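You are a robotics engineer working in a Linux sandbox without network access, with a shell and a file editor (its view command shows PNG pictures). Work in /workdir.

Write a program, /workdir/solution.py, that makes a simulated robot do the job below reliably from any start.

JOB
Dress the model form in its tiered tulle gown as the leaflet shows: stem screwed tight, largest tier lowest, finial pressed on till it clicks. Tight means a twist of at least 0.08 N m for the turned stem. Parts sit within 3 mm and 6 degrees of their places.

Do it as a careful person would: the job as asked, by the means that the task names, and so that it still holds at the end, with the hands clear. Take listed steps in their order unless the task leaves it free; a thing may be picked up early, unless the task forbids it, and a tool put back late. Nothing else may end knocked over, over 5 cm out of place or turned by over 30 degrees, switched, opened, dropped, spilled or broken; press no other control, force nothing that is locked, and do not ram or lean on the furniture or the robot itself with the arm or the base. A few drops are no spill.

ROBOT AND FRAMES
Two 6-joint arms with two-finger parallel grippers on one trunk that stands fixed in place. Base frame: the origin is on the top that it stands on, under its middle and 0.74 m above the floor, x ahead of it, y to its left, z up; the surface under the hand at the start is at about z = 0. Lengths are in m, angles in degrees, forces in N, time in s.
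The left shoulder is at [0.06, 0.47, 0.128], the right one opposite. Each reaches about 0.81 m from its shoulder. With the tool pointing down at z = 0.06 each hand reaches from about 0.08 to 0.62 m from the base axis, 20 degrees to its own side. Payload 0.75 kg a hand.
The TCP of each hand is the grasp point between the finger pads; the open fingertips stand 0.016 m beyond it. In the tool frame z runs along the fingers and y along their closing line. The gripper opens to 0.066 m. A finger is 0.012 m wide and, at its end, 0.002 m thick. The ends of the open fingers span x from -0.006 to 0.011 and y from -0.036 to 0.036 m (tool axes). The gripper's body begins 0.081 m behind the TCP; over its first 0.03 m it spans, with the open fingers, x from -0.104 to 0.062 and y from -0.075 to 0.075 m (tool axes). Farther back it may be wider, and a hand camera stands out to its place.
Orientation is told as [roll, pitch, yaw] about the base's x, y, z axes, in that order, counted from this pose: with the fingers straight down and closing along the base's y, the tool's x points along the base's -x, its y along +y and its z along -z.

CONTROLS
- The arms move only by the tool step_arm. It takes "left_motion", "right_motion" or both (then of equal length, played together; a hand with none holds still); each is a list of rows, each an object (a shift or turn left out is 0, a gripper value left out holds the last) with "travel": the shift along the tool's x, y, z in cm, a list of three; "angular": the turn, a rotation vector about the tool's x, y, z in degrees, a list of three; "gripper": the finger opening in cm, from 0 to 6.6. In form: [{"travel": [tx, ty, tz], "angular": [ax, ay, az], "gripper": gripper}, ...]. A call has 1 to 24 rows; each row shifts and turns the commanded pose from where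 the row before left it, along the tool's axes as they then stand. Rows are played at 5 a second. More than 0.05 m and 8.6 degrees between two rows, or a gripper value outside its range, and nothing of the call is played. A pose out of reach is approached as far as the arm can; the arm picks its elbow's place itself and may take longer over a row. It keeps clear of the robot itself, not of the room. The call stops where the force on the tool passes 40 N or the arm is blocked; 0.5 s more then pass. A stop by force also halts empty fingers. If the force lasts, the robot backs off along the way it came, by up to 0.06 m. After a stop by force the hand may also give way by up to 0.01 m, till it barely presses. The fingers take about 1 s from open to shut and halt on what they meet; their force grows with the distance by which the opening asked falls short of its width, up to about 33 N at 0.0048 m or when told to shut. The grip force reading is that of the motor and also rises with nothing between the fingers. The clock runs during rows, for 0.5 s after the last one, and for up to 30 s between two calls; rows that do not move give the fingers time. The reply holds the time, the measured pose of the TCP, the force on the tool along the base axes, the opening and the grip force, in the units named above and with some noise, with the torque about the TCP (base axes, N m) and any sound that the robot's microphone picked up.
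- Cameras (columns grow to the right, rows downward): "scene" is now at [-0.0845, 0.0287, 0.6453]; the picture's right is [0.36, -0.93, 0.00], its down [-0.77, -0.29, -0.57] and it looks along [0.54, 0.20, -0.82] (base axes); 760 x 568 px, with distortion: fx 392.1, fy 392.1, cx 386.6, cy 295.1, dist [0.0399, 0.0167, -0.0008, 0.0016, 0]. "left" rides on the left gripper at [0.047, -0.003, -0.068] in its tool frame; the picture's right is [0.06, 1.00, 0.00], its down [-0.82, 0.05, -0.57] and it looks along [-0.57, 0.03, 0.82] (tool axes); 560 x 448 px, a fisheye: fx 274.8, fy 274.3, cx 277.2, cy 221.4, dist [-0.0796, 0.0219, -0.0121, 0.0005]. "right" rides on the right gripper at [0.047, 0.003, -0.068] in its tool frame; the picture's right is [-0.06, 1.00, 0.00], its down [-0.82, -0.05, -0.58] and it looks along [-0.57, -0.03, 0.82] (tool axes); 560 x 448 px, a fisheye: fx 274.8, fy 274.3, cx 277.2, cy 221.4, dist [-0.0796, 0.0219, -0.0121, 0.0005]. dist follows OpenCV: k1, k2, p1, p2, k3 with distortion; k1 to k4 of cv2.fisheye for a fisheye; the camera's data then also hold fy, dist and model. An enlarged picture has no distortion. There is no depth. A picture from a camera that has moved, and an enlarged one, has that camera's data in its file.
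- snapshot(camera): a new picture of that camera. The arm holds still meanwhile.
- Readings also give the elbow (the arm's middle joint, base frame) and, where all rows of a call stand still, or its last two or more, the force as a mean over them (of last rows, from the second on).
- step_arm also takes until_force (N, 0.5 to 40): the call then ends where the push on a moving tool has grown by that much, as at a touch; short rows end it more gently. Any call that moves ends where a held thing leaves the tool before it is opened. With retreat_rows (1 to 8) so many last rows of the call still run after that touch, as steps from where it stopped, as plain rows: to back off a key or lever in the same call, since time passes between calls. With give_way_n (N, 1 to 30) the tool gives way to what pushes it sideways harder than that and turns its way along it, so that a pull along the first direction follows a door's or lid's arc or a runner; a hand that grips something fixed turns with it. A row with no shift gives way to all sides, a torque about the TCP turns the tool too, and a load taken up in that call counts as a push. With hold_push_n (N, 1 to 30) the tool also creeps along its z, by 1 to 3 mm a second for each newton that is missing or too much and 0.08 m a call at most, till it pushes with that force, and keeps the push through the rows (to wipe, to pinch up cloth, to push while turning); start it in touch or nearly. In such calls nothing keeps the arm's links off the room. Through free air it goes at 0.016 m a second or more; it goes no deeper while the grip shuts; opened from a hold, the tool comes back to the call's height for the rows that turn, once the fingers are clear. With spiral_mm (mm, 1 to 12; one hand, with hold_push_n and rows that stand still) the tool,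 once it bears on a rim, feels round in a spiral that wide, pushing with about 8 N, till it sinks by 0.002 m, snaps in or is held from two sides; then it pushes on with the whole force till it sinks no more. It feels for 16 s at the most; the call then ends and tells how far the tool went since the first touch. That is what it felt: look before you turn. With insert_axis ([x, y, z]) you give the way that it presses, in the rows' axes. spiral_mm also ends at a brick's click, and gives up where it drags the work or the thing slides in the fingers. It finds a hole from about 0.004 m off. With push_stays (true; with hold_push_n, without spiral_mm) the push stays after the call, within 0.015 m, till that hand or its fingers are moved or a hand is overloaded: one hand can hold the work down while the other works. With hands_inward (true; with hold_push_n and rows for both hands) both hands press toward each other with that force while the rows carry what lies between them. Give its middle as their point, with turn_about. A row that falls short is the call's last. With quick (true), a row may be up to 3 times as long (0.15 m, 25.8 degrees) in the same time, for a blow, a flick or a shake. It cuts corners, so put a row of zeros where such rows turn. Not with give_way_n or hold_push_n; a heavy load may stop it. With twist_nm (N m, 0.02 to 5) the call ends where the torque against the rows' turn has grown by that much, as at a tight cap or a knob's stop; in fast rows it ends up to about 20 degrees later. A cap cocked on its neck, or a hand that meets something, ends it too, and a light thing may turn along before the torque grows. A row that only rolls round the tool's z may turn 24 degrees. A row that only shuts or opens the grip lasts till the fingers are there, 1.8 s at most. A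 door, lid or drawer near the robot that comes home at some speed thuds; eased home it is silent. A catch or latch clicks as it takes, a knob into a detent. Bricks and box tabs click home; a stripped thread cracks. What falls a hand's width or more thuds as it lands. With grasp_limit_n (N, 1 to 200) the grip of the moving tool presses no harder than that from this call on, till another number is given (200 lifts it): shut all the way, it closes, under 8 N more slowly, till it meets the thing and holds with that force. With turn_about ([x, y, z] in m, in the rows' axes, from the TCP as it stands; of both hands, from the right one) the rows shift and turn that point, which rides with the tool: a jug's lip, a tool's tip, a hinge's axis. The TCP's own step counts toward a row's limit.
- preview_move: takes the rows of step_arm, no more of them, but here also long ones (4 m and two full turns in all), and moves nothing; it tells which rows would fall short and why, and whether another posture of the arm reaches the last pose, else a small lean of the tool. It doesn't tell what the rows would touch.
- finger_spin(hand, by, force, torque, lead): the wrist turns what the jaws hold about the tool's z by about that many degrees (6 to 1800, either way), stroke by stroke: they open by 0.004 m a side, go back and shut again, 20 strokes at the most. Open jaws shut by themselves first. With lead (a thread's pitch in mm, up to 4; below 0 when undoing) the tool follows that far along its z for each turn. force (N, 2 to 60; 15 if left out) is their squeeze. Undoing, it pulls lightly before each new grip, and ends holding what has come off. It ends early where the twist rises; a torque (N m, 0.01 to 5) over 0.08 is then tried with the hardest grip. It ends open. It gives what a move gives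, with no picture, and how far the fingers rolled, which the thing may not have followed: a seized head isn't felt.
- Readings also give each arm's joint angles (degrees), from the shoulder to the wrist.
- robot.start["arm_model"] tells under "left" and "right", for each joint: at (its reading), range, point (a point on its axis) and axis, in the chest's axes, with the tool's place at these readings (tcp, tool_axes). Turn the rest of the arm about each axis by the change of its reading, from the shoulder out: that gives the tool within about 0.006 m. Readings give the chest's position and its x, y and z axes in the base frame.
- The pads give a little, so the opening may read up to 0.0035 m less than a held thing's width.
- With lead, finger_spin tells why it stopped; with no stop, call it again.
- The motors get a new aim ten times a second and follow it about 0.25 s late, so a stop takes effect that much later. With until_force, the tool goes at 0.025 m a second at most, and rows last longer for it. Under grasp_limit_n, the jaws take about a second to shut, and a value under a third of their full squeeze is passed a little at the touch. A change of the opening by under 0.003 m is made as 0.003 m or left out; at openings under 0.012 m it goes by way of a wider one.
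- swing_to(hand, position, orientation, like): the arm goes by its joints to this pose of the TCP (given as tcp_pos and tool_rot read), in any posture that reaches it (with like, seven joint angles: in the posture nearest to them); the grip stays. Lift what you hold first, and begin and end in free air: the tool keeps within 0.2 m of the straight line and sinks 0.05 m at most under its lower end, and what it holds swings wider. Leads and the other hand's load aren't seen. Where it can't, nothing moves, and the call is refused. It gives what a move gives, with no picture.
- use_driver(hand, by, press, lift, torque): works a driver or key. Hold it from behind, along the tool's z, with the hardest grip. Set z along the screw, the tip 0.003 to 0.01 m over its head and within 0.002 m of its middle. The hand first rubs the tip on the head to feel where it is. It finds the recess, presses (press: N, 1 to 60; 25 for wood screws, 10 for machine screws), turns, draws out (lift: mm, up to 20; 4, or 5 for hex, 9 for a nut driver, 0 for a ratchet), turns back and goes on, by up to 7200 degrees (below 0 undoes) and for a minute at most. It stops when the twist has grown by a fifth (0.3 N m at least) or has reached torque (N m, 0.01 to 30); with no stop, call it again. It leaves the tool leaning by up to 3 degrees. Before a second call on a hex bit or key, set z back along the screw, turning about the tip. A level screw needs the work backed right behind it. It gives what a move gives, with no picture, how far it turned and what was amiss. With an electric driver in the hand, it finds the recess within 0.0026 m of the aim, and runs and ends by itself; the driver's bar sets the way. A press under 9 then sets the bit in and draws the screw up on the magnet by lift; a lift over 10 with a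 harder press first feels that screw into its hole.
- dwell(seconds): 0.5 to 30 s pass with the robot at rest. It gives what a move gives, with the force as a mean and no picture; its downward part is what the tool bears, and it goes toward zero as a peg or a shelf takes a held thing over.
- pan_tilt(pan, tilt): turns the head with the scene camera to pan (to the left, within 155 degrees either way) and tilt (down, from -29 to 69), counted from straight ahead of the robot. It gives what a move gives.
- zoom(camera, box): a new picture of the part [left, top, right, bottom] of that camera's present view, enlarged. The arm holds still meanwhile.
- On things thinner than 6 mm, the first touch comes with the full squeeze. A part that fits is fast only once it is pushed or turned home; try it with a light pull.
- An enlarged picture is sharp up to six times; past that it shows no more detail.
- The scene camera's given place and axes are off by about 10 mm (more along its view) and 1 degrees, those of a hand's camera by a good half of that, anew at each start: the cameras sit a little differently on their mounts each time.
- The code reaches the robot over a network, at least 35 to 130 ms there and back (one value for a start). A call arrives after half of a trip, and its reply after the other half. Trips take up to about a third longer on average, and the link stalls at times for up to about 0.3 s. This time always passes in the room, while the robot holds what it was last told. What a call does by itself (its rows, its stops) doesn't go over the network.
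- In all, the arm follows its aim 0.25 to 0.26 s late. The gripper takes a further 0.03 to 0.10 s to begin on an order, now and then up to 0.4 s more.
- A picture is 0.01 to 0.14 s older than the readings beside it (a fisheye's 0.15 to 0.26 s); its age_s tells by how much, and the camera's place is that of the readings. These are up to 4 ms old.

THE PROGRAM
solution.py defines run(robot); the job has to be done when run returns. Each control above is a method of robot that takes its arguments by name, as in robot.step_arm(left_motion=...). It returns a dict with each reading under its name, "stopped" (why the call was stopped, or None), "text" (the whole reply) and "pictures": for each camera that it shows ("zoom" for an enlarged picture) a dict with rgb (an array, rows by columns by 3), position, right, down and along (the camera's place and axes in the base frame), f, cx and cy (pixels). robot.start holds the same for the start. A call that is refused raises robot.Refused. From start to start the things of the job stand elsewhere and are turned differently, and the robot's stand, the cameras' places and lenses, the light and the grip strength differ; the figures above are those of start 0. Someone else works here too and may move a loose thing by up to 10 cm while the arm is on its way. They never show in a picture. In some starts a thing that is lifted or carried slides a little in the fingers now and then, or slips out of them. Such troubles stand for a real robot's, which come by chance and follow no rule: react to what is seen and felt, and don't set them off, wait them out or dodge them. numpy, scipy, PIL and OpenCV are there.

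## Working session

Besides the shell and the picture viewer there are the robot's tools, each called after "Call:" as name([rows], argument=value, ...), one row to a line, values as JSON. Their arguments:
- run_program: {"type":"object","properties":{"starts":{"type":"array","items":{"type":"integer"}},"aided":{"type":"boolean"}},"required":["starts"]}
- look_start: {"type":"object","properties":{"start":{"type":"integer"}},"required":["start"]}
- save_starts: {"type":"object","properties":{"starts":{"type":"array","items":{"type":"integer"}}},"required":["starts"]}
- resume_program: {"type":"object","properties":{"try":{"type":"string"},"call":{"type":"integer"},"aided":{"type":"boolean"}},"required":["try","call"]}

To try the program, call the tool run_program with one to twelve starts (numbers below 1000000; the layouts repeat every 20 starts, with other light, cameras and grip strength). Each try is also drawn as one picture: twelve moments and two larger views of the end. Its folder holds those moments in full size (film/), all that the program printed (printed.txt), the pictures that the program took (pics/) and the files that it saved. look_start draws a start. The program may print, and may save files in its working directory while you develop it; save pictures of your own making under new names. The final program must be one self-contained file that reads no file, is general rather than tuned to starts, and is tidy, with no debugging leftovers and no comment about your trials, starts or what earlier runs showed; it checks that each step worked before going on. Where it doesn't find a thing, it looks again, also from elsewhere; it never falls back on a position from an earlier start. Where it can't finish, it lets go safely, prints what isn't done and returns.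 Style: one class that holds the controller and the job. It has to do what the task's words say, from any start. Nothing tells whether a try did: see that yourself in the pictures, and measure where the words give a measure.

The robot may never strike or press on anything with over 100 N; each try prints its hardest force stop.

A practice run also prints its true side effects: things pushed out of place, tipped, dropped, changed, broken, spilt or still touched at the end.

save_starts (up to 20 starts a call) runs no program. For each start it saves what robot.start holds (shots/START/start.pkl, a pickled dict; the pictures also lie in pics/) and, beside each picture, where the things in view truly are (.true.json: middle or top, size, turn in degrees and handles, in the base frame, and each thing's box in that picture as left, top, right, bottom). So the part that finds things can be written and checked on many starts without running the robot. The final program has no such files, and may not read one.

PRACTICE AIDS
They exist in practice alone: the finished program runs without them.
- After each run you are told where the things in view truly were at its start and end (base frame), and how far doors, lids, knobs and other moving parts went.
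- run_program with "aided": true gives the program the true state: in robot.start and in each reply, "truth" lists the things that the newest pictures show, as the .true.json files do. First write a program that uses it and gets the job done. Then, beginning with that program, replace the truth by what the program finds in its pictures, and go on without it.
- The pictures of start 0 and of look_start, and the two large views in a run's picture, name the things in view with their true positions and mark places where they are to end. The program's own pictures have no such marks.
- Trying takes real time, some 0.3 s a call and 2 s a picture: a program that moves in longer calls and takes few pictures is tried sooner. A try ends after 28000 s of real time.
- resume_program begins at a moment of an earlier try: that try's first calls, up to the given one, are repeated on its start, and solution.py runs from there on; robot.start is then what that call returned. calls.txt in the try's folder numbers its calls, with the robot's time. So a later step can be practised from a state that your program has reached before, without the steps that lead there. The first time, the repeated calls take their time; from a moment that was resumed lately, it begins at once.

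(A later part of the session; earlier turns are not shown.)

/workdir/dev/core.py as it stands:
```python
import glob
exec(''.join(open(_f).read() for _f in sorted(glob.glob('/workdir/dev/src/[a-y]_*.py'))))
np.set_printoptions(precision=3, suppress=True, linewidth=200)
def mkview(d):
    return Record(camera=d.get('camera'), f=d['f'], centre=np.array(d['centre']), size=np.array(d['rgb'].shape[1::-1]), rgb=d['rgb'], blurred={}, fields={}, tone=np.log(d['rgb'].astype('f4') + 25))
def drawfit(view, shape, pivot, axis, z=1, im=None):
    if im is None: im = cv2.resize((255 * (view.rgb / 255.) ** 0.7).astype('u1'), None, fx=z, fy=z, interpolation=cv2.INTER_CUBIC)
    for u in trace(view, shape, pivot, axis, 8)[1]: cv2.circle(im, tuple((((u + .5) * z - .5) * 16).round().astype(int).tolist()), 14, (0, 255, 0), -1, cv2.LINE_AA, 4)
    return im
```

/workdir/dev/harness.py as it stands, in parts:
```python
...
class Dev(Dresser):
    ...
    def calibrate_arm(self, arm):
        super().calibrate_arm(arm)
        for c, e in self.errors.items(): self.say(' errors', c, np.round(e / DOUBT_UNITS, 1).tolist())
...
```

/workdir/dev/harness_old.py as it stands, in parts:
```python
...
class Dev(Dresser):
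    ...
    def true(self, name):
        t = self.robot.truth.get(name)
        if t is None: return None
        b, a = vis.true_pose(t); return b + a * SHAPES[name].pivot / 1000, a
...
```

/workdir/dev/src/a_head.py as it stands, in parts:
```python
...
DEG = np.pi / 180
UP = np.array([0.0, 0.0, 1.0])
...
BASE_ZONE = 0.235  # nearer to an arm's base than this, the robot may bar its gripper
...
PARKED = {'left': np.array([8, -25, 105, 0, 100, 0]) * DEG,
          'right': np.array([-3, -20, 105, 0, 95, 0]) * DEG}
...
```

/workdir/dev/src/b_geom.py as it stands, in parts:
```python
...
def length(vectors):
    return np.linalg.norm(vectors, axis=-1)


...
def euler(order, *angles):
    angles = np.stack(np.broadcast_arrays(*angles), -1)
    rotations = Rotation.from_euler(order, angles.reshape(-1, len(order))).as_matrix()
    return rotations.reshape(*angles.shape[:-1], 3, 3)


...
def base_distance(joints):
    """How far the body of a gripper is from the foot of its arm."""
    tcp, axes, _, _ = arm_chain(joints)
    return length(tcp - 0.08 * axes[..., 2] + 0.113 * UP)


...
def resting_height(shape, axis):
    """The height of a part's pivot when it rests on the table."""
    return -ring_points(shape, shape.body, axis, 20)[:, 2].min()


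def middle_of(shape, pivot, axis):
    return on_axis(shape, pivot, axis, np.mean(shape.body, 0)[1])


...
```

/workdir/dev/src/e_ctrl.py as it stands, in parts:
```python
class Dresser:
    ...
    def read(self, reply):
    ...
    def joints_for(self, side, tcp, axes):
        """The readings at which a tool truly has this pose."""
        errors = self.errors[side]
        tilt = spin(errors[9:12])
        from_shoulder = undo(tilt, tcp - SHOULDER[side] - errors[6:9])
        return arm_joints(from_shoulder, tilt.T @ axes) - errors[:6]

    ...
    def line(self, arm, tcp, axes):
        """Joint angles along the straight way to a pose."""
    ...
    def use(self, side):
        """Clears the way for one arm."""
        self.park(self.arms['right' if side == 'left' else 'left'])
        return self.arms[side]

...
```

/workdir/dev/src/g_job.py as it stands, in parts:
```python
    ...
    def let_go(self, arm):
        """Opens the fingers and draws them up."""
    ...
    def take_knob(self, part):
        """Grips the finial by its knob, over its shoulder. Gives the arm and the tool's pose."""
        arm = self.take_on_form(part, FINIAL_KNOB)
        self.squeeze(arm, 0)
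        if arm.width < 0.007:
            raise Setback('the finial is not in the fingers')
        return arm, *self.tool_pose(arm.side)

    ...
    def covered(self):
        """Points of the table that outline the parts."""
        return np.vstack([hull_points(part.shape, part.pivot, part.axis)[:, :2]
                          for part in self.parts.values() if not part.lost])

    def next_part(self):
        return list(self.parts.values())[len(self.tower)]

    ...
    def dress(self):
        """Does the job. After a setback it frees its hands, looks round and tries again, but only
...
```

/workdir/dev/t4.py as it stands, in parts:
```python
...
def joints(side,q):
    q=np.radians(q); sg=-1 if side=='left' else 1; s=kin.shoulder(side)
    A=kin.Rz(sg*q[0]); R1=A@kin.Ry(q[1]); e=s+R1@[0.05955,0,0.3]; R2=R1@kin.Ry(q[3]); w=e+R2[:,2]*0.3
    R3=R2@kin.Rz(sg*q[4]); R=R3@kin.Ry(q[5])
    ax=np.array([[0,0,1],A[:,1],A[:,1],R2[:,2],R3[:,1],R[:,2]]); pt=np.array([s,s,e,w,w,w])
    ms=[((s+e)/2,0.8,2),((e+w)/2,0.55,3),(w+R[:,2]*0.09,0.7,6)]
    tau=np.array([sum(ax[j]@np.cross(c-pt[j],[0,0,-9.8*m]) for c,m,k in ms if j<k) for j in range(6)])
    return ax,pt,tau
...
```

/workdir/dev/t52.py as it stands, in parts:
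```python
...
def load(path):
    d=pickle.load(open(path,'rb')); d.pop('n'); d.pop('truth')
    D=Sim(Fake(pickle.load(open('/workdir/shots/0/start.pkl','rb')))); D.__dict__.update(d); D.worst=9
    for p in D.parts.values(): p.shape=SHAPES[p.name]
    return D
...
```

```bash
cd /workdir; ls runs/068_start313/film runs/068_start317/film | tr '\n' ' '; for s in 313 317; do grep -n "FORCED\|PRINT\|CHECKPOINT" runs/068_start$s/dev.log | cut -c1-150 | sed -n 1,22p; done; ls runs/068_start313/fits | grep survey.jpg | tr '\n' ' ' | cut -c1-1500
```

```text
runs/068_start313/film: 00_0s.png 01_48s.png 02_129s.png 03_202s.png 04_314s.png 05_602s.png 06_746s.png 07_1029s.png 08_1274s.png 09_1568s.png 10_2144s.png 11_2376s.png  runs/068_start317/film: 00_0s.png 01_88s.png 02_140s.png 03_267s.png 04_410s.png 05_702s.png 06_869s.png 07_1190s.png 08_1466s.png 09_2003s.png 10_2341s.png 11_2692s.png 1:[1 t=1] CHECKPOINT foot
70:[80 t=99] CHECKPOINT stem
88:[310 t=169] CHECKPOINT screw
98:[427 t=292] CHECKPOINT cage
106:[443 t=315] FORCED cage row 0 tcp [272.5 -85.2 158.5] form [305.2  97.7  80. ]
107:[444 t=317] PRINT Setback: forced drop of cage
108:[450 t=328] CHECKPOINT cage
128:[501 t=387] CHECKPOINT largest
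136:[518 t=414] FORCED largest row 13 tcp [304.2 101.6 233.5] form [304.6  97.9 104. ]
137:[519 t=416] PRINT Setback: forced drop of largest
138:[524 t=424] CHECKPOINT largest
159:[577 t=490] CHECKPOINT large
170:[607 t=527] CHECKPOINT medium
179:[623 t=553] FORCED medium row 11 tcp [303.   89.7 233.4] form [303.6  96.7 148. ]
180:[624 t=555] PRINT Setback: forced drop of medium
181:[629 t=565] CHECKPOINT medium
197:[745 t=735] PRINT Setback: the medium tier is nowhere to be seen
198:[748 t=740] CHECKPOINT medium
218:[866 t=909] PRINT Setback: the medium tier is nowhere to be seen
219:[869 t=914] CHECKPOINT medium
233:[984 t=1083] PRINT Setback: the medium tier is nowhere to be seen
234:[987 t=1088] CHECKPOINT medium
1:[1 t=1] CHECKPOINT foot
63:[75 t=99] CHECKPOINT stem
80:[132 t=148] CHECKPOINT screw
90:[248 t=275] CHECKPOINT cage
105:[290 t=328] FORCED cage row 0 tcp [233.6 -99.9 152.3] form [285.6  60.   80. ]
106:[291 t=330] PRINT Setback: forced drop of cage
107:[297 t=341] CHECKPOINT cage
124:[343 t=398] PRINT Setback: the right arm stopped: out of reach
125:[347 t=406] CHECKPOINT cage
128:[352 t=416] CHECKPOINT largest
140:[384 t=458] CHECKPOINT large
151:[412 t=495] CHECKPOINT medium
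158:[427 t=516] PRINT Setback: the left arm stopped: stopped in row 7 (left hand): the held thing left the tool; the commanded pose is now the measure
159:[433 t=527] CHECKPOINT medium
172:[471 t=568] CHECKPOINT small
180:[488 t=596] FORCED small row 12 tcp [332.1  59.8 263.2] form [285.6  59.5 170. ]
181:[489 t=598] PRINT Setback: forced drop of small
182:[494 t=606] CHECKPOINT small
196:[615 t=791] PRINT Setback: the small tier is nowhere to be seen
197:[618 t=796] CHECKPOINT small
221:[744 t=980] PRINT Setback: the small tier is nowhere to be seen
222:[747 t=985] CHECKPOINT small
0006_scene_survey.jpg 0007_scene_survey.jpg 0008_scene_survey.jpg 0009_scene_survey.jpg 0010_scene_survey.jpg 0011_scene_survey.jpg 0049_scene_survey.jpg 0076_scene_survey.jpg 0078_scene_survey.jpg 0082_scene_survey.jpg 0431_scene_survey.jpg 0463_scene_survey.jpg 0464_scene_survey.jpg 0465_scene_survey.jpg 0466_scene_survey.jpg 0467_scene_survey.jpg 0468_scene_survey.jpg 0469_scene_survey.jpg 0504_scene_survey.jpg 0547_scene_survey.jpg 0580_scene_survey.jpg 0610_scene_survey.jpg 0638_scene_survey.jpg 0639_scene_survey.jpg 0640_scene_survey.jpg 0641_scene_survey.jpg 0642_scene_survey.jpg 0643_scene_survey.jpg 0644_scene_survey.jpg 0646_left_survey.jpg 0648_left_survey.jpg 0651_right_survey.jpg 0653_right_survey.jpg 0656_left_survey.jpg 0658_left_survey.jpg 0660_left_survey.jpg 0662_left_survey.jpg 0664_left_survey.jpg 0666_left_survey.jpg 0669_left_survey.jpg 0671_left_survey.jpg 0673_left_survey.jpg 0675_left_survey.jpg 0678_left_survey.jpg 0680_left_survey.jpg 0684_left_survey.jpg 0686_left_survey.jpg 0688_left_survey.jpg 0690_left_survey.jpg 0692_left_survey.jpg 0694_left_survey.jpg 0697_right_survey.jpg 0700_left_survey.jpg 0703_right_survey.jpg 0705_right_survey.jpg 0708_left_survey.jpg 0710_left_survey.jpg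 0712_left_survey.jpg 0715_right_survey.jpg 0717_right_survey.jpg 0720_right_survey.jpg 0723_right_survey.jpg 0727_left_survey.jpg 0729_left_survey.jpg 0732_right_survey.jpg 0735_left_survey.jpg 0737_left_survey.jpg 0739_left_survey.jpg 0741_left_survey.jpg 0743_left_su
```

View /workdir/runs/068_start313/film.png

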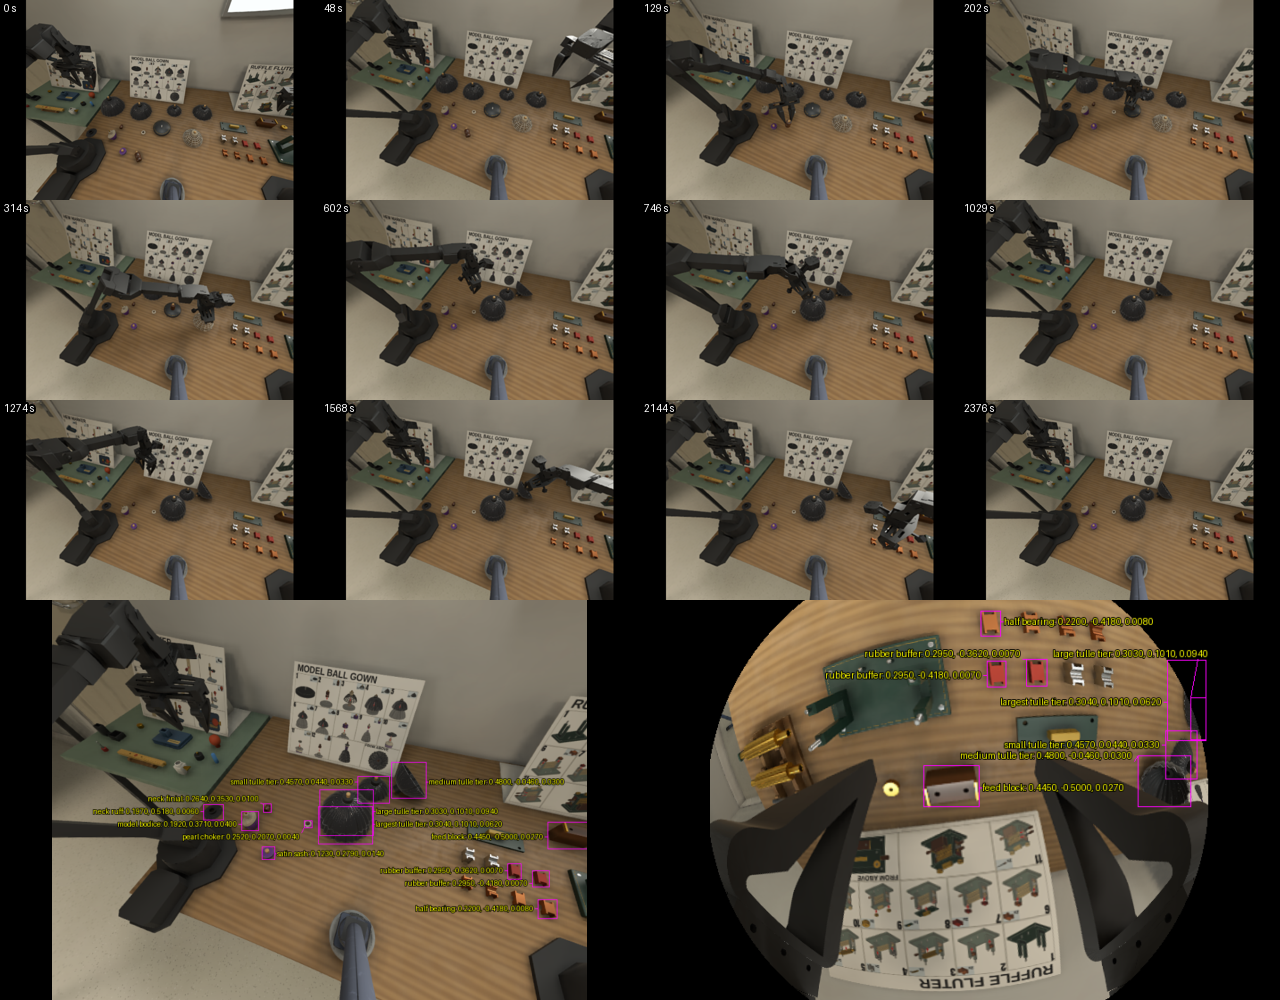

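```bash
cd /workdir; python3 - <<'E'
import glob, re, collections
n = 0; ev = []
for d in sorted(glob.glob('runs/0[3-7]*_start*')):
    try: L = open(d + '/dev.log').read().split('\n')
    except: continue
    if any('FORCED' in l for l in L) or not L[0].startswith('[1 '): continue
    n += 1; last = None; e = []
    for i, l in enumerate(L):
        if ' MOVE ' in l: last = l.split()[3]
        if 'PRINT Setback' in l and ('left the tool' in l or 'not in the fingers' in l): e.append(last)
    end = [l for l in L if 'PRINT' in l][-1:] 
    if e: ev.append((d[5:], e, end[0].split('PRINT')[1][:40]))
print(n, len(ev)); print(collections.Counter(p for _, e, _ in ev for p in e))
for x in ev: print(x)
E
grep -l "left the tool" runs/06[07]*/printed.txt runs/070*/printed.txt
```

```text
136 38
Counter({'ruff': 18, 'stem': 8, 'finial': 8, 'choker': 6, 'sash': 5, 'bodice': 4, 'small': 3, 'medium': 2, 'cage': 2, 'largest': 1, 'large': 1})
('034_start63', ['stem', 'stem'], ' Setback: the turned stem is not in the ')
('034_start66', ['medium'], ' Not done: finial')
('038_start78', ['sash'], ' The form is dressed.')
('040_start80', ['largest', 'choker'], ' The form is dressed.')
('040_start82', ['ruff'], ' The form is dressed.')
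('040_start83', ['sash'], ' The form is dressed.')
('040_start92', ['sash'], ' The form is dressed.')
('040_start98', ['stem', 'stem'], ' The form is dressed.')
('041_start110', ['finial'], ' Not done: finial')
('041_start113', ['large'], ' The form is dressed.')
('041_start114', ['sash'], ' The form is dressed.')
('044_start122', ['small'], ' The form is dressed.')
('044_start123', ['cage', 'choker'], ' The form is dressed.')
('044_start124', ['finial'], ' The form is dressed.')
('044_start128', ['stem'], ' The form is dressed.')
('044_start129', ['choker'], ' The form is dressed.')
('045_start129', ['sash', 'choker'], ' The form is dressed.')
('045_start132', ['bodice', 'bodice'], ' The form is dressed.')
('045_start135', ['ruff'], ' The form is dressed.')
('047_start151', ['finial'], ' The form is dressed.')
('047_start152', ['bodice'], ' Not done: finial')
('048_start153', ['cage'], ' The form is dressed.')
('048_start154', ['stem', 'finial'], ' Not done: finial')
('048_start162', ['medium', 'small'], ' The form is dressed.')
('048_start192', ['stem'], ' The form is dressed.')
('049_start164', ['finial'], ' The form is dressed.')
('049_start168', ['stem'], ' The form is dressed.')
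('052_start179', ['ruff'], ' The form is dressed.')
('052_start180', ['ruff', 'ruff', 'ruff', 'ruff', 'ruff', 'ruff', 'ruff', 'ruff', 'ruff', 'ruff', 'ruff', 'ruff', 'ruff'], ' Not done: neck ruff, pearl choker, fini')
('052_start182', ['choker'], ' The form is dressed.')
('052_start184', ['finial'], ' The form is dressed.')
('052_start185', ['finial'], ' The form is dressed.')
('052_start186', ['bodice'], ' The form is dressed.')
('058_start1', ['ruff'], ' The form is dressed.')
('058_start4', ['ruff'], ' The form is dressed.')
('059_start187', ['small'], ' The form is dressed.')
('059_start190', ['finial'], ' The form is dressed.')
('059_start194', ['choker'], ' The form is dressed.')
runs/060_start202/printed.txt
runs/060_start206/printed.txt
runs/060_start209/printed.txt
runs/067_start213/printed.txt
runs/070_start227/printed.txt
runs/070_start236/printed.txt
```

```bash
cd /workdir; sed -n 1,139p dev/src/e_ctrl.py; sed -n 207,330p dev/src/e_ctrl.py
```

```text
class Dresser:
    """The controller of both arms and the job that it does."""

    def __init__(self, robot):
        self.robot = robot
        self.arms = {side: Record(side=side, sag=np.zeros(6), load=None, calibrated=False,
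                                  adrift=False, snags=[]) for side in SHOULDER}
        self.clicked = False
        self.read(robot.start)
        self.lenses = dict(robot.start['pictures'])
        for side, arm in self.arms.items():
            arm.aim = arm.joints
            tcp, axes, _, _ = arm_chain(arm.joints)
            arm.camera_place = undo(axes, self.lenses[side]['position'] - SHOULDER[side] - tcp)
            arm.camera_axes = axes.T @ camera_axes(self.lenses[side])
        self.errors = {camera: np.zeros(18) for camera in DOUBT}
        self.sightings, self.marks, self.tower = [], [], []
        self.ground = self.area = None  # what the parts covered at first, and along with now
        self.parts = {name: Record(name=name, shape=shape, pivot=TABLE_MIDDLE, axis=UP, lost=True,
                                   mark=None, fit=None, refuted=[])
                      for name, shape in SHAPES.items()}

    # ------------------------------------------------------------------------------ readings
    def read(self, reply):
        for side, arm in self.arms.items():
            axes = euler('xyz', *np.radians(reply[side + '_tool_rot'])) @ TOOL_DOWN
            arm.joints = arm_joints(reply[side + '_tcp_pos'] - SHOULDER[side], axes)
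            arm.width = reply[side + '_grip_width']
        sounds = reply.get('text', '').partition('heard:')[2]
        self.clicked |= 'snap' in sounds or 'click' in sounds
        return reply

    def tool_pose(self, side, joints=None, errors=None):
        """Where a tool truly is at these readings, or now."""
        joints = self.arms[side].joints if joints is None else joints
        errors = self.errors[side] if errors is None else errors
        tcp, axes, _, _ = arm_chain(joints + errors[:6])
        tilt = spin(errors[9:12])
        return SHOULDER[side] + errors[6:9] + apply(tilt, tcp), tilt @ axes

    def joints_for(self, side, tcp, axes):
        """The readings at which a tool truly has this pose."""
        errors = self.errors[side]
        tilt = spin(errors[9:12])
        from_shoulder = undo(tilt, tcp - SHOULDER[side] - errors[6:9])
        return arm_joints(from_shoulder, tilt.T @ axes) - errors[:6]

    def camera_reading(self, camera, picture):
        """Six numbers that tell where the robot takes a camera to be."""
        place, axes = np.array(picture['position']), camera_axes(picture)
        if camera == 'scene':
            return np.r_[place, Rotation.from_matrix(axes).as_rotvec()]
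        arm = self.arms[camera]
        tool = axes @ arm.camera_axes.T
        return arm_joints(place - tool @ arm.camera_place - SHOULDER[camera], tool)

    def camera_pose(self, camera, reading=None, errors=None):
        """Where a camera truly is at a reading, or now."""
        errors = self.errors[camera] if errors is None else errors
        if camera == 'scene':
            if reading is None:
                reading = self.camera_reading(camera, self.lenses[camera])
            place, axes = reading[..., :3], spin(reading[..., 3:])
        else:
            arm = self.arms[camera]
            tcp, tool = self.tool_pose(camera, reading, errors)
            place, axes = tcp + tool @ arm.camera_place, tool @ arm.camera_axes
        return place + axes @ errors[12:15], axes @ spin(errors[15:])

    # ------------------------------------------------------------------------------ calibration
    def misfit(self, camera, seen, errors, marks):
        """By how many standard deviations a camera's sightings miss their upright landmarks."""
        place, axes = self.camera_pose(camera, seen.reading, errors)
        miss = undo(axes, marks - place) - seen.pivot
        tilt = undo(seen.across, np.cross(seen.axis, axes[:, 2]))
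        return apply(seen.weights, np.c_[miss, tilt])

    def calibrate(self):
        """Finds the robot's errors and the landmarks' places that best explain all sightings."""
        first_mark = 18 * len(DOUBT)
        doubt = np.concatenate([DOUBT[camera] * DOUBT_UNITS + 1e-7 for camera in DOUBT]
                               + [[1, 1, mark.doubt] for mark in self.marks])
        state = np.concatenate(list(self.errors.values()) + [mark.place for mark in self.marks])
        expected = np.r_[np.zeros(first_mark), state[first_mark:]]
        expected[first_mark + 2::3] = [mark.height for mark in self.marks]
        groups = []
        for index, camera in enumerate(DOUBT):
            fits = [vars(fit) for fit in self.sightings if fit.camera == camera]
            if fits:
                keys = ('reading', 'pivot', 'axis', 'across', 'weights', 'mark')
                seen = Record(**{key: np.array([fit[key] for fit in fits]) for key in keys})
                own = np.tile(18 * index + np.arange(18), (len(fits), 1))
                columns = np.c_[own, first_mark + 3 * seen.mark[:, None] + [0, 1, 2]]
                groups.append((camera, seen, columns))
        for tolerance in (1e5, 1e3, 100, 15, 15):
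            normal, pull = np.diag(doubt ** -2.0), (expected - state) / doubt ** 2
            for camera, seen, columns in groups:
                nudged = state[columns] + np.vstack([np.zeros(21), 1e-6 * np.eye(21)])[:, None]
                misses = np.array([self.misfit(camera, seen, x[0, :18], x[:, 18:]) for x in nudged])
                slopes = np.moveaxis(misses[1:] - misses[0], 0, 1) / 1e-6
                trust = 1 / (1 + np.sum(misses[0] ** 2, 1) / tolerance)
                for at, slope, miss, weight in zip(columns, slopes, misses[0], trust):
                    normal[np.ix_(at, at)] += weight * slope @ slope.T
                    pull[at] -= weight * slope @ miss
            state = state + np.linalg.solve(normal, pull)
        self.errors = dict(zip(DOUBT, state[:first_mark].reshape(-1, 18)))
        for mark, place in zip(self.marks, state[first_mark:].reshape(-1, 3)):
            mark.place = place
        for part in self.parts.values():
            if part.mark is not None:
                part.pivot, part.axis = self.marks[part.mark].place, UP
            elif part.fit is not None:
                part.pivot, part.axis = self.resting_pose(part, part.fit)

    def seen_pose(self, fit):
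        """The pivot and axis of a fitted outline in the base frame."""
        place, axes = self.camera_pose(fit.camera, fit.reading)
        return place + axes @ fit.pivot, axes @ fit.axis

    def level(self, part, axis):
        """The height that a part's pivot has on the form or, if it isn't there, on the table."""
        return self.home(part)[2] if part in self.tower else resting_height(part.shape, axis)

    def land(self, part, eye, rays, level):
        """Where rays come down to a part's level. A loose part may have fallen on the foot."""
        low, high = (eye + rays * (z - eye[2]) / rays[..., 2:] for z in (level, level + FOOT_TOP))
        if not self.tower or part in self.tower:
            return low
        return np.where(length((high - self.tower[0].pivot)[..., :2])[..., None] < 0.048, high, low)

    def resting_pose(self, part, fit):
        """The same as seen_pose, but the head camera takes the distance from the part's level."""
        pivot, axis = self.seen_pose(fit)
        if fit.camera != 'scene':
            return pivot, axis
        axis = UP if axis[2] > np.cos(15 * DEG) else axis
        eye, _ = self.camera_pose(fit.camera, fit.reading)
        return self.land(part, eye, pivot - eye, self.level(part, axis)), axis

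    # ------------------------------------------------------------------------------ room
    def obstacles(self, but=()):
        """Cylinders around the robot's body and the parts that stand about."""
        held = [arm.load.part for arm in self.arms.values() if arm.load]
        cylinders = list(BODY)
        for part in self.parts.values():
            if not part.lost and part not in [*held, *but]:
                cylinders += hull_cylinders(part.shape, part.pivot, part.axis)
        return cylinders

    def outside(self, points):
        """How far points lie outside the area of the parts."""
        sides = self.area.equations
        return (points[..., :2] @ sides[:, :2].T + sides[:, 2]).max(-1)

    def clearance(self, side, joints, points, cylinders):
        """For each posture, how near the arm and these points (tool axes) come to anything.
        Outside the parts' area low things may stand, and behind it tall ones."""
        tcp, axes = self.tool_pose(side, joints)
        _, _, wrist, elbow = arm_chain(joints)
        hand = tcp[:, None] + np.einsum('nij,pj->npi', axes, points)
        links = [elbow * share for share in (0.5, 0.75)]
        links += [elbow + (wrist - elbow) * share for share in np.linspace(0, 1, 7)]
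        links = SHOULDER[side] + np.stack(links, 1)
        x, z = hand[..., 0], hand[..., 2]
        room = [gap(hand, cylinders), np.where(points[:, 2] < -0.02, z, z + 0.02)]
        if self.area:
            room += [np.maximum(0.04 - self.outside(hand), z - 0.055),
                     np.maximum(self.area.max_bound[0] + 0.025 + 0.2 * z - x, z - 0.3)]
        return np.minimum(np.min(room, (0, 2)), gap(links, cylinders).min(1) - 0.04)

    def permitted(self, arm, tcp, axes):
        """Whether the robot lets a hand come down to a pose, and a little nearer to its base."""
        tcp = tcp + 0.004 * unit((SHOULDER[arm.side] - tcp) * [1, 1, 0])
        way = self.joints_for(arm.side, tcp + np.linspace(0.06, -0.002, 4)[:, None] * UP, axes)
        if base_distance(way).min() > BASE_ZONE:
            return True
        rows = motion_rows(np.vstack([np.linspace(arm.aim, way[0], 4), way[1:]]))
        return 'body' not in self.robot.preview_move(**{arm.side + '_motion': rows})['text']

    # ------------------------------------------------------------------------------ moving
    def send(self, arm, rows, **options):
        """Has an arm play rows. Gives the reply; a stop raises a Setback."""
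        reply = self.read(self.robot.step_arm(**{arm.side + '_motion': rows}, **options))
        if reply['stopped'] or 'out of reach' in reply['text']:
            arm.aim, arm.adrift = arm.joints, True
            raise Setback(f"the {arm.side} arm stopped: {reply['stopped'] or 'out of reach'}")
        return reply

    def play(self, arm, path, grip=None, rest=0):
        """Commands a path of joint angles. Gives the last reply."""
        knots = np.array([arm.aim, *path])
        fine = np.vstack([np.linspace(a, b, 8, endpoint=False) for a, b in zip(knots, knots[1:])]
                         + [knots[-1:]])
        shifts, turns = pose_steps(fine)
        effort = np.r_[0, np.cumsum(np.maximum(length(shifts) / 0.035, length(turns) / 7.5))]
        stops = np.linspace(0, effort[-1], int(effort[-1]) + 2)
        aims = np.stack([np.interp(stops, effort, joint) for joint in fine.T], 1)
        rows = motion_rows(aims) + [{'travel': [0, 0, 0]}] * rest
        if grip is not None:
            rows[0]['gripper'] = 100 * grip
        for first in range(0, len(rows), 24):
            reply = self.send(arm, rows[first:first + 24])
        arm.aim = aims[-1]
        return reply

    @staticmethod
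    def friction(joints):
        """By how much each joint trails its command when it moves back and when it moves on."""
        tcp, _, wrist, elbow = arm_chain(joints)
        outward = np.array([np.cos(joints[0]), np.sin(joints[0]), 0])
        load = (0.68 * elbow + 0.65 * wrist + 0.32 * tcp) @ outward
        return (np.array([-0.18, -0.1 - 3.2 * load, -0.35, -0.15, -0.22, -0.18]) * DEG,
                np.array([0.18, 0.45, 0.35, 0.15, 0.22, 0.18]) * DEG)

    def follow(self, arm, path, **options):
        """Moves along a path of joint angles, commanding as far ahead as friction asks for."""
        lag, before, aims = arm.aim - arm.joints - arm.sag, arm.joints, []
        for last, goal in zip([before, *path], path):
            lag = np.clip(lag + LEAD * (goal - last), *self.friction(goal))
            aims.append(goal + arm.sag + lag)
        reply = self.play(arm, aims, **options)
        back, on = self.friction(arm.joints)
        way = path[-1] - (path[-2] if len(path) > 1 else before)
        moved = (abs(arm.joints - before) > 0.15 * DEG) & (abs(way) > 0.1 * DEG)
        lag = arm.aim - arm.joints
        arm.sag = np.where(moved, lag - np.where(way > 0, on, back),
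                           np.clip(arm.sag, lag - on, lag - back))
        return reply

    def line(self, arm, tcp, axes):
        """Joint angles along the straight way to a pose."""
        start, start_axes = self.tool_pose(arm.side)
        share = np.linspace(0, 1, int(length(tcp - start) / 0.02) + 2)[1:, None]
        turns = spin(share * Rotation.from_matrix(axes @ start_axes.T).as_rotvec())
        path = self.joints_for(arm.side, start + share * (tcp - start), turns @ start_axes)
        if joint_room(path).min() < -4 * DEG:
            raise Setback(f'the {arm.side} arm does not reach')
        return path

    def settle(self, arm, tcp, axes, within):
        """Brings the fingertips that near to a pose, or to rest over what they meet before."""
        for attempt in range(12):
            now, now_axes = self.tool_pose(arm.side)
            miss = now - tcp + PINCH * (now_axes - axes)[:, 2]
            if length(miss * [1, 1, 0.7]) < within * max(1, attempt / 4):
                return
            sag, reply = arm.sag, self.follow(arm, self.line(arm, tcp, axes), rest=2)
            over = self.tool_pose(arm.side)[0][2] - tcp[2]
            if reply[arm.side + '_mean force'][2] > TOUCH and over > 0.0005:
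                arm.sag, tcp = sag, tcp + (over + 0.0007) * UP
                self.follow(arm, self.line(arm, tcp, axes), rest=2)

    def shift(self, arm, way, **options):
        tcp, axes = self.tool_pose(arm.side)
        return self.follow(arm, self.line(arm, tcp + way, axes), **options)

    def rise(self, side, joints, level):
        """Joint angles straight up to a level; where the arm runs out, up from the shoulder."""
        tcp, axes = self.tool_pose(side, joints)
        path, straight = [joints], True
        for height in np.arange(0.02, level - tcp[2] + 0.015, 0.02):
            goal = self.joints_for(side, tcp + height * UP, axes)
            straight = straight and joint_room(goal) > -2 * DEG
```

```bash
cd /workdir; ls shots | tr '\n' ' '; ls dev; python3 - <<'E'
import json, glob, sys
sys.path.insert(0, 'dev'); import vis
import numpy as np
for s in range(20):
    T = {}
    for f in glob.glob(f'shots/{s}/**/*.true.json', recursive=True):
        d = json.load(open(f))
        for t in (d if isinstance(d, list) else d.get('things', [])):
            if t['name'] in vis.NAMES: T[vis.NAMES[t['name']]] = t
    print(s, ' '.join(f"{k[:6]}:{1000*T[k]['centre'][0]:.0f},{1000*T[k]['centre'][1]:.0f}" if k in T else k + ':?' for k in 'foot stem cage largest large medium small sash bodice ruff choker finial'.split()))
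E
```

```text
0 1 10 11 12 13 14 15 157 16 168 17 18 180 19 2 24 3 30 37 4 5 6 7 77 8 9 __pycache__
build.sh
core.py
dims.json
drift.py
e1.py
e2.py
e3.py
e4.py
e40.py
e41.py
e5.py
e50.py
e51.py
e52.py
e6.py
e60.py
e61.py
final_v1.py
final_v2.py
final_v3.py
fm.py
full.py
grid.py
harness.py
harness_old.py
items.pkl
kin.py
kin0.py
lg.sh
lib0.py
logmont.py
mont.py
mv1.py
mv2.py
mv3.py
mv4.py
prof.py
q.py
r1.py
r2.py
r2x.py
r3.py
r4.py
res5.pkl
src
src_bak1
src_bak10
src_bak11
src_bak12
src_bak2
src_bak3
src_bak4
src_bak5
src_bak6
src_bak7
src_bak8
src_bak9
t1.py
t10.py
t11.py
t12.py
t13.py
t14.py
t15.py
t16.py
t17.py
t18.py
t19.py
t2.py
t20.py
t3.py
t30.py
t31.py
t32.py
t33.py
t34.py
t35.py
t36.py
t37.py
t38.py
t39.py
t4.py
t40.py
t41.py
t42.py
t43.py
t44.py
t45.py
t46.py
t47.py
t48.py
t49.py
t5.py
t50.py
t51.py
t52.py
t53.py
t54.py
t55.py
t56.py
t57.py
t58.py
t59.py
t6.py
t60.py
t7.py
t8.py
t9.py
tab.py
tiles.py
vis.py
which.txt
x1.py
x10.py
x11.py
x12.py
x13.py
x14.py
x2.py
x3.py
x4.py
x5.py
x6.py
x7.py
x8.py
x9.py
0 foot:288,110 stem:263,7 cage:185,-145 larges:391,477 large:442,234 medium:421,-79 small:444,72 sash:279,290 bodice:134,168 ruff:180,360 choker:125,66 finial:199,258
1 foot:241,108 stem:99,232 cage:136,-70 larges:435,428 large:429,243 medium:416,-99 small:384,67 sash:213,243 bodice:102,139 ruff:273,328 choker:293,219 finial:275,442
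2 foot:196,177 stem:258,325 cage:318,-26 larges:411,437 large:440,255 medium:514,-116 small:465,80 sash:312,149 bodice:255,498 ruff:65,335 choker:93,77 finial:264,425
3 foot:273,75 stem:316,188 cage:269,-127 larges:386,451 large:440,255 medium:470,-157 small:413,36 sash:189,306 bodice:247,428 ruff:294,269 choker:153,47 finial:209,246
4 foot:317,54 stem:189,314 cage:153,89 larges:436,455 large:396,231 medium:316,-138 small:456,80 sash:208,202 bodice:271,381 ruff:92,283 choker:271,284 finial:285,467
5 foot:79,225 stem:179,271 cage:192,-80 larges:380,464 large:411,279 medium:464,-151 small:439,1 sash:389,124 bodice:223,93 ruff:244,179 choker:328,-12 finial:305,91
6 foot:271,69 stem:100,150 cage:202,-149 larges:430,440 large:440,255 medium:422,-152 small:459,95 sash:267,190 bodice:225,279 ruff:287,475 choker:405,-9 finial:47,341
7 foot:231,-31 stem:213,274 cage:230,-161 larges:409,449 large:389,250 medium:415,-111 small:425,54 sash:262,353 bodice:145,130 ruff:131,350 choker:250,130 finial:266,493
8 foot:310,155 stem:186,285 cage:139,-38 larges:398,558 large:399,328 medium:402,-17 small:455,164 sash:119,198 bodice:164,590 ruff:197,420 choker:205,95 finial:262,261
9 foot:327,33 stem:336,138 cage:138,-95 larges:420,467 large:406,266 medium:466,-168 small:465,80 sash:204,209 bodice:165,50 ruff:260,425 choker:282,-161 finial:132,214
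10 foot:300,95 stem:104,83 cage:184,-120 larges:407,466 large:440,255 medium:385,-106 small:445,79 sash:159,9 bodice:201,265 ruff:293,270 choker:163,155 finial:183,323
11 foot:325,122 stem:168,227 cage:151,-24 larges:419,504 large:434,310 medium:345,-77 small:459,120 sash:192,148 bodice:309,333 ruff:167,375 choker:236,342 finial:170,74
12 foot:314,13 stem:227,216 cage:149,-14 larges:410,488 large:435,239 medium:392,-151 small:459,83 sash:156,364 bodice:247,559 ruff:142,215 choker:161,113 finial:321,157
13 foot:304,102 stem:114,192 cage:274,-87 larges:405,482 large:408,273 medium:475,-148 small:457,44 sash:123,279 bodice:192,371 ruff:197,518 choker:252,207 finial:264,353
14 foot:338,88 stem:226,201 cage:186,-87 larges:416,479 large:417,267 medium:412,-88 small:465,80 sash:150,241 bodice:72,225 ruff:21,321 choker:137,45 finial:281,302
15 foot:300,80 stem:191,179 cage:207,-93 larges:407,452 large:442,234 medium:433,-80 small:442,79 sash:299,267 bodice:203,337 ruff:244,428 choker:317,182 finial:243,213
16 foot:322,76 stem:158,365 cage:155,-143 larges:430,440 large:436,239 medium:451,-133 small:460,78 sash:269,368 bodice:249,217 ruff:248,467 choker:224,23 finial:312,420
17 foot:284,57 stem:214,256 cage:219,-125 larges:363,459 large:431,251 medium:401,-136 small:423,56 sash:126,7 bodice:77,186 ruff:308,250 choker:292,144 finial:200,491
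18 foot:282,74 stem:281,336 cage:207,-124 larges:425,442 large:440,255 medium:381,-150 small:442,89 sash:221,341 bodice:162,74 ruff:175,189 choker:317,233 finial:81,171
19 foot:320,72 stem:296,175 cage:226,-102 larges:494,462 large:420,247 medium:422,-115 small:448,59 sash:285,257 bodice:181,547 ruff:181,302 choker:197,15 finial:139,123
```

```bash
cd /workdir; sed -n 330,447p dev/src/e_ctrl.py; grep -n "^def " dev/src/b_geom.py; sed -n '/^def grasp(/,/^def hand_points/p' dev/src/b_geom.py | head -70
```

```text
            straight = straight and joint_room(goal) > -2 * DEG
            path.append(goal if straight else path[-1] - [0, 0.045, 0, 0, 0, 0])

    def route(self, arm, start, goal, points):
        """The room that a way between two postures leaves, and that way: up as far as needed,
        across, and down."""
        cylinders, best = self.obstacles(), None
        wanted = 0.03 if arm.calibrated else 0.06
        for level in np.arange(0.04, 0.47, 0.03):
            up, down = self.rise(arm.side, start, level), self.rise(arm.side, goal, level)
            count = int(abs(down[-1] - up[-1]).max() / (5 * DEG)) + 8
            across = np.linspace(up[-1], down[-1], count)
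            gaps = [self.clearance(arm.side, leg, points, cylinders) for leg in (up, across, down)]
            room = min(gaps[1].min(), *(leg.min() + max(wanted - leg[0], 0) for leg in gaps[::2]))
            if best is None or room > best[0] + 0.002:
                best = room, [*up[1:], *down[::-1]]
            if room > wanted - 0.003:
                break
        return best

    def travel(self, arm, goal, **options):
        """Goes to a posture; by way of the parked one if there is no room otherwise."""
        points = hand_points(max(arm.width, options.get('grip', 0)))
        if arm.load:
            load = arm.load
            points = np.vstack([points, hull_points(load.part.shape, load.pivot, load.axis)])
        for stops in ([arm.joints, goal], [arm.joints, PARKED[arm.side], goal]):
            rooms, paths = zip(*(self.route(arm, a, b, points) for a, b in zip(stops, stops[1:])))
            if min(rooms) > 0.005:
                self.follow(arm, sum(paths, []), rest=2, **options)
                return
        arm.snags.append(goal)
        raise Setback(f'the {arm.side} arm finds no free way')

    def swing(self, arm, aim):
        """Commands a posture outright, whatever the arm's command was before."""
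        tcp, axes, _, _ = arm_chain(aim)
        turn = Rotation.from_matrix(axes @ TOOL_DOWN).as_euler('xyz', degrees=True)
        mirror = -1 if arm.side == 'left' else 1
        like = np.insert(aim / DEG * [mirror, 1, 1, mirror, 1, mirror], 2, 0)
        self.read(self.robot.swing_to(hand=arm.side, position=(SHOULDER[arm.side] + tcp).tolist(),
                                      orientation=turn.tolist(), like=like.tolist()))
        arm.aim, arm.adrift = aim, False

    @staticmethod
    def from_parked(arm):
        return abs(arm.joints - PARKED[arm.side]).max()

    def park(self, arm):
        if self.from_parked(arm) > 4 * DEG:
            self.travel(arm, PARKED[arm.side])

    def park_both(self):
        for arm in sorted(self.arms.values(), key=self.from_parked, reverse=True):
            self.park(arm)

    def use(self, side):
        """Clears the way for one arm."""
        self.park(self.arms['right' if side == 'left' else 'left'])
        return self.arms[side]

    def viewpoints(self, arm, point, distance):
        """Postures with room to spare from which a hand's camera looks at a point."""
        heading, lean = np.meshgrid(np.arange(24) * 15 * DEG, np.array([-15, 0, 15, 30]) * DEG)
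        axes = tool_axes(heading.ravel(), lean.ravel())
        tcp = point - distance * unit(axes[..., 2] - 0.2 * axes[..., 0])
        joints = self.joints_for(arm.side, tcp, axes)
        joints = joints[(joint_room(joints) > 8 * DEG) & (base_distance(joints) > BASE_ZONE)]
        if len(joints) == 0:
            return joints
        room = self.clearance(arm.side, joints, hand_points(WIDE_OPEN), self.obstacles())
        return joints[room > (0.025 if arm.calibrated else 0.05)]

    def in_open_view(self, side, point):
        """Whether a point lies in the half of a hand's picture that the fingers leave free."""
        place, axes = self.camera_pose(side)
        local = undo(axes, point - place)
        return local[1] < -0.05 * local[2] and abs(local[0]) < local[2] < 0.35

    def calibrate_arm(self, arm):
        """Looks at the big parts from postures as different as can be."""
        marks = [part for part in self.parts.values()
                 if part.shape.hull[0][0] > 50 and part.mark is not None and not part.lost]
        options = [(part, joints) for part in marks if part.name != 'foot'
                   for joints in self.viewpoints(arm, part.pivot, 0.1)
                   if abs(joints[5]) < 110 * DEG and abs(joints[3]) < 60 * DEG]
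        postures, seen, weights = [], {}, np.array([1.5, 1, 1, 1, 1.5, 0.5])
        for _ in range(10):
            if not options or len(postures) == 6:
                break
            choices = np.array([joints for _, joints in options])
            merit = -posture_cost(choices)
            if postures:
                merit = length((choices[:, None] - postures) * weights).min(1)
            part, joints = options[merit.argmax()]
            self.travel(arm, joints, grip=WIDE_OPEN)
            near = [other for other in marks if other is part
                    or self.in_open_view(arm.side, other.pivot)]
            for other in sorted(near, key=lambda other: length(other.pivot - part.pivot))[:3]:
                reach = (0.06, 0.045, 0.03, 0.02)[min(len(postures), 3)]
                fit = self.sight(arm.side, other.shape, other.pivot, UP, reach, 0.1)
                if fit:
                    self.note(other, fit)
                    seen[other.name] = other
                if other is part and fit:
                    postures.append(joints)
                elif other is part:
                    options = [option for option in options if option[0] is not part]
        self.park(arm)
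        for part in seen.values():
            if not self.sight('scene', part.shape, part.pivot, UP, 0.004):
                self.sightings = [fit for fit in self.sightings
                                  if fit.camera != arm.side or fit.mark != part.mark]
        self.calibrate()
        arm.calibrated = True


2:def length(vectors):
6:def unit(vectors):
10:def spin(vectors):
14:def euler(order, *angles):
20:def apply(rotations, vectors):
24:def undo(rotations, vectors):
28:def angle_between(a, b):
32:def align(a, b):
38:def tool_axes(heading, lean):
43:def arm_chain(joints):
53:def arm_joints(tcp, axes):
69:def joint_room(joints):
77:def posture_cost(joints):
83:def base_distance(joints):
89:def pose_steps(path):
96:def motion_rows(path):
101:def hand_points(opening):
115:def lowest_point(tcp, axes, opening):
119:def on_axis(shape, pivot, axis, height):
124:def grasp(shape, slant=0):
132:def opening_for(width):
136:def grasp_point(shape, pivot, axis, grip, axes):
141:def approaches(shape, axis):
156:def ring_points(shape, rings, axis, count):
163:def resting_height(shape, axis):
168:def middle_of(shape, pivot, axis):
172:def hull_points(shape, pivot, axis):
176:def hull_cylinders(shape, pivot, axis):
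185:def gap(points, cylinders):
def grasp(shape, slant=0):
    """How a part is held: at which height (mm) and width, and how far beyond the TCP."""
    if slant == ENDWISE:
        top = shape.hull[-1][1]
        return Record(height=top / 2, width=top / 1000, beyond=PINCH - 0.003)
    return Record(height=shape.grip, width=shape.width / 1000, beyond=PINCH)


def opening_for(width):
    return min(width + 0.018, WIDE_OPEN)


def grasp_point(shape, pivot, axis, grip, axes):
    """Where the TCP is when it holds a part."""
    return on_axis(shape, pivot, axis, grip.height) - grip.beyond * axes[..., 2]


def approaches(shape, axis):
    """For each slant, tool axes that are turned about a part's axis in several ways."""
    slanted = tool_axes(0, SLANTS)[:, None]
    if abs(axis[2]) > 0.95:
        return align(UP, axis) @ euler('ZY', np.arange(36) * 10 * DEG, 0) @ slanted
    level = unit(np.cross(UP, axis))
    rolls = np.add.outer([0, 180], [0, -8, 8, -15, 15, -22, 22]).ravel() * DEG
    axes = np.c_[np.cross(level, axis), level, axis] @ euler('ZY', rolls, 0) @ slanted
    if grasp(shape, ENDWISE).width > WIDE_OPEN - 0.01:
        return axes
    headings = np.arctan2(level[1], level[0]) + np.repeat([0, np.pi], 7)
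    leans = np.tile([-35, -27, -20, -10, 10, 22, 35], 2) * DEG
    return np.vstack([axes, [tool_axes(headings, leans)]])


def ring_points(shape, rings, axis, count):
    """Points on rings (radius, height) around a part's axis, told from its pivot."""
    around = np.arange(count) * 2 * np.pi / count
    points = [(r * np.cos(a), r * np.sin(a), z - shape.pivot) for r, z in rings for a in around]
    return np.array(points) @ align(UP, axis).T / 1000


def resting_height(shape, axis):
    """The height of a part's pivot when it rests on the table."""
    return -ring_points(shape, shape.body, axis, 20)[:, 2].min()


def middle_of(shape, pivot, axis):
    return on_axis(shape, pivot, axis, np.mean(shape.body, 0)[1])


def hull_points(shape, pivot, axis):
    return pivot + ring_points(shape, [(shape.hull[0][0], 0)] + shape.hull, axis, 10)


def hull_cylinders(shape, pivot, axis):
    """Upright cylinders (x, y, radius, top) that enclose a part."""
    if axis[2] > 0.95:
        return [(*pivot[:2], r / 1000, on_axis(shape, pivot, UP, z)[2]) for r, z in shape.hull]
    levels = [(shape.hull[0][0], 0)] + shape.hull
    balls = [(on_axis(shape, pivot, axis, z), r / 1000) for r, z in levels]
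    return [(*middle[:2], r, middle[2] + r) for middle, r in balls]


def gap(points, cylinders):
    """The distance of each point from the nearest cylinder; below 0 inside one."""
    x, y, radius, top = np.array(cylinders, 'f4').T
    points = points.astype('f4')[..., None]
    beside = np.hypot(points[..., 0, :] - x, points[..., 1, :] - y) - radius
    return np.maximum(beside, points[..., 2, :] - top).min(-1)
```

```bash
cd /workdir; cat > dev/sim.py <<'E'
exec(open('/workdir/dev/core.py').read())
import json, sys, pickle, time, builtins, os
sys.path.insert(0, '/workdir/dev'); import vis
RAD = dict(foot=54, stem=27, cage=56, largest=82, large=77, medium=66, small=53, sash=17, bodice=26, ruff=29, choker=12, finial=14)
def real(s):
    T = {}
    for f in glob.glob(f'/workdir/shots/{s}/**/*.true.json', recursive=True):
        d = json.load(open(f))
        for t in (d if isinstance(d, list) else d.get('things', [])):
            if t['name'] in vis.NAMES: T[vis.NAMES[t['name']]] = np.array(t['centre'][:2])
    return T
REAL = [real(s) for s in range(20)]
def mingap(L, k): return min(length(L[k] - L[j]) - (RAD[k] + RAD[j]) / 1000 for j in L if j != k)
def layout(rng):
    while True:
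        B = REAL[rng.integers(20)]; L = {}; free_foot = rng.random() < 0.35
        for k in 'largest large small medium cage foot stem bodice ruff sash finial choker'.split():
            for _ in range(300):
                if k in ('largest', 'large', 'small', 'medium', 'cage') or (k == 'foot' and not free_foot): p = B[k] + rng.normal(0, 0.02, 2)
                else: p = rng.uniform([0.02, -0.17], [0.41, 0.6])
                L[k] = p; r = RAD[k] / 1000
                if (len(L) == 1 or mingap(L, k) > GAP) and length(p - [0.06, 0.47]) - r > 0.11 and length(p) - r > 0.095: break
            else: break
        else: return L
GAP = 0.025
class Sim(Dresser):
    def __init__(s, L, rng):
        super().__init__(Record(start=pickle.load(open('/workdir/shots/0/start.pkl', 'rb')), Refused=KeyError, dwell=lambda **k: None))
        s.read = lambda r: None; s.true = {}; s.moves = []; s.msg = []
        for k, part in s.parts.items():
            tilt = 90 if k in ('stem', 'finial') else rng.choice([79, 0, 0, 0, 0, 0, 0, 0, 0, 0]) if k == 'bodice' else 0
            axis = euler('ZY', rng.uniform(0, 7), tilt * DEG)[:, 2]
            p = np.r_[L[k] - (middle_of(part.shape, np.zeros(3), axis))[:2], resting_height(part.shape, axis)]
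            part.pivot, part.axis, part.lost, part.mark = p, axis, False, 0
        s.ground = s.covered(); s.area = ConvexHull(s.ground)
        for side, arm in s.arms.items(): arm.joints = arm.aim = PARKED[side]
    def prepare(s):
        for side in ('right', 'left'): s.calibrate_arm(s.use(side))
    def calibrate(s): pass
    def check_table(s): pass
    def check_form(s): pass
    def right_skirt(s, part): pass
    def search_by_hand(s, part): part.lost = False
    def permitted(s, arm, tcp, axes):
        way = s.joints_for(arm.side, tcp + np.linspace(0.06, -0.002, 4)[:, None] * UP, axes)
        return base_distance(way).min() > ZONE * BASE_ZONE
    def follow(s, arm, path, grip=None, **k):
        if len(path): arm.joints = arm.aim = path[-1]
        if grip: arm.width = grip
        return {arm.side + '_mean force': [0, 0, 0]}
    def squeeze(s, arm, opening, force=0): arm.width = opening or 0.027
    def holding(s, arm): return True
    def check_load(s, arm): arm.width = arm.load.width; return True
    def sight(s, camera, shape, pivot, axis, *a): return Record(pivot=pivot, axis=axis, camera=camera, reading=None, power=0.6)
    def seen_pose(s, fit): return fit.pivot, fit.axis
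    def note(s, part, fit): part.pivot, part.axis, part.fit, part.lost = fit.pivot, fit.axis, fit, False
    def lower(s, arm, tcp, axes, depth, play): s.follow(arm, s.line(arm, tcp, axes)); return 0
    def roll(s, arm, angle, lead=0): arm.joints = arm.aim = np.r_[arm.joints[:5], angle]
    def stroke(s, arm, end): s.span = (end - arm.joints[5]) / DEG; s.roll(arm, end); return True
    def press(s, part): arm = s.take_knob(part)[0]; s.let_go(arm)
    def pick(s, part, move): s.moves.append(part.name); return super().pick(part, move)
    def attempt(s, action):
        try: action()
        except Setback as e: s.msg.append((s.next_part().name if len(s.tower) < 12 else '-', str(e))); return False
        return True
ZONE = float(os.environ.get('ZONE', 0.85))
def trial(seed):
    rng = np.random.default_rng(seed); L = layout(rng) if seed >= 20 else REAL[seed]; t = time.time()
    S = Sim(L, rng); S.dress()
    return dict(seed=seed, L=L, n=len(S.tower), moves=S.moves, msg=S.msg, t=time.time() - t, span=getattr(S, 'span', 0))
if __name__ == '__main__':
    print = lambda *a: None
    from multiprocessing import Pool
    cv2.setNumThreads(1)
    with Pool(2) as p:
        R = []
        for r in p.imap_unordered(trial, range(int(sys.argv[1]), int(sys.argv[2]))):
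            R.append(r)
            if r['msg'] or r['seed'] < 3: builtins.print(r['seed'], 'tower', r['n'], 'moves', len(r['moves']), f"{r['t']:.0f}s", 'foot', (1000 * r['L']['foot']).round(), sorted(set(r['msg'])), len(r['msg']), flush=True)
    builtins.print(len(R), 'done', sum(r['n'] == 12 for r in R), 'moves', np.bincount([len(r['moves']) for r in R]), 'span', np.percentile([r['span'] for r in R], [0, 5, 50]))
    pickle.dump(R, open(f'/tmp/sim_{sys.argv[1]}.pkl', 'wb'))
E
python3 - <<'E'
import os; os.chdir('/workdir')
__name__ = 'x'
exec(open('/workdir/dev/sim.py').read())
print('min gaps', np.sort([min(mingap(L, k) for k in L) for L in REAL]))
print('small part gaps', np.sort([mingap(L, k) for L in REAL for k in ('stem','sash','bodice','ruff','choker','finial')])[:20])
print('base', np.sort([length(L[k] - [0.06, 0.47]) - RAD[k] / 1000 for L in REAL for k in L])[:10])
print('pole', np.sort([length(L[k]) - RAD[k] / 1000 for L in REAL for k in L])[:10])
E
time OMP_NUM_THREADS=1 OPENBLAS_NUM_THREADS=1 timeout 500 python3 dev/sim.py 0 20
```

```text
min gaps [0.016 0.017 0.02  0.02  0.021 0.021 0.022 0.024 0.024 0.024 0.025 0.025 0.026 0.026 0.028 0.028 0.029 0.032 0.034 0.038]
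small part gaps [0.016 0.016 0.017 0.021 0.021 0.021 0.021 0.021 0.024 0.024 0.024 0.025 0.025 0.028 0.028 0.029 0.029 0.029 0.03  0.032]
base [0.106 0.11  0.114 0.116 0.116 0.117 0.117 0.117 0.125 0.126]
pole [0.088 0.094 0.097 0.097 0.106 0.109 0.109 0.112 0.121 0.129]
1 tower 12 moves 13 6s foot [241. 108.] [] 0
0 tower 12 moves 14 8s foot [288. 110.] [] 0
2 tower 12 moves 17 7s foot [196. 177.] [] 0
6 tower 11 moves 12 26s foot [271.  69.] [('finial', 'no hand can get at the finial')] 12
20 done 19 moves [0 0 0 0 0 0 0 0 0 0 0 0 2 5 9 3 0 1] span [280. 280. 280.]
real	1m16.492s
user	2m26.825s
sys	0m2.306s
```

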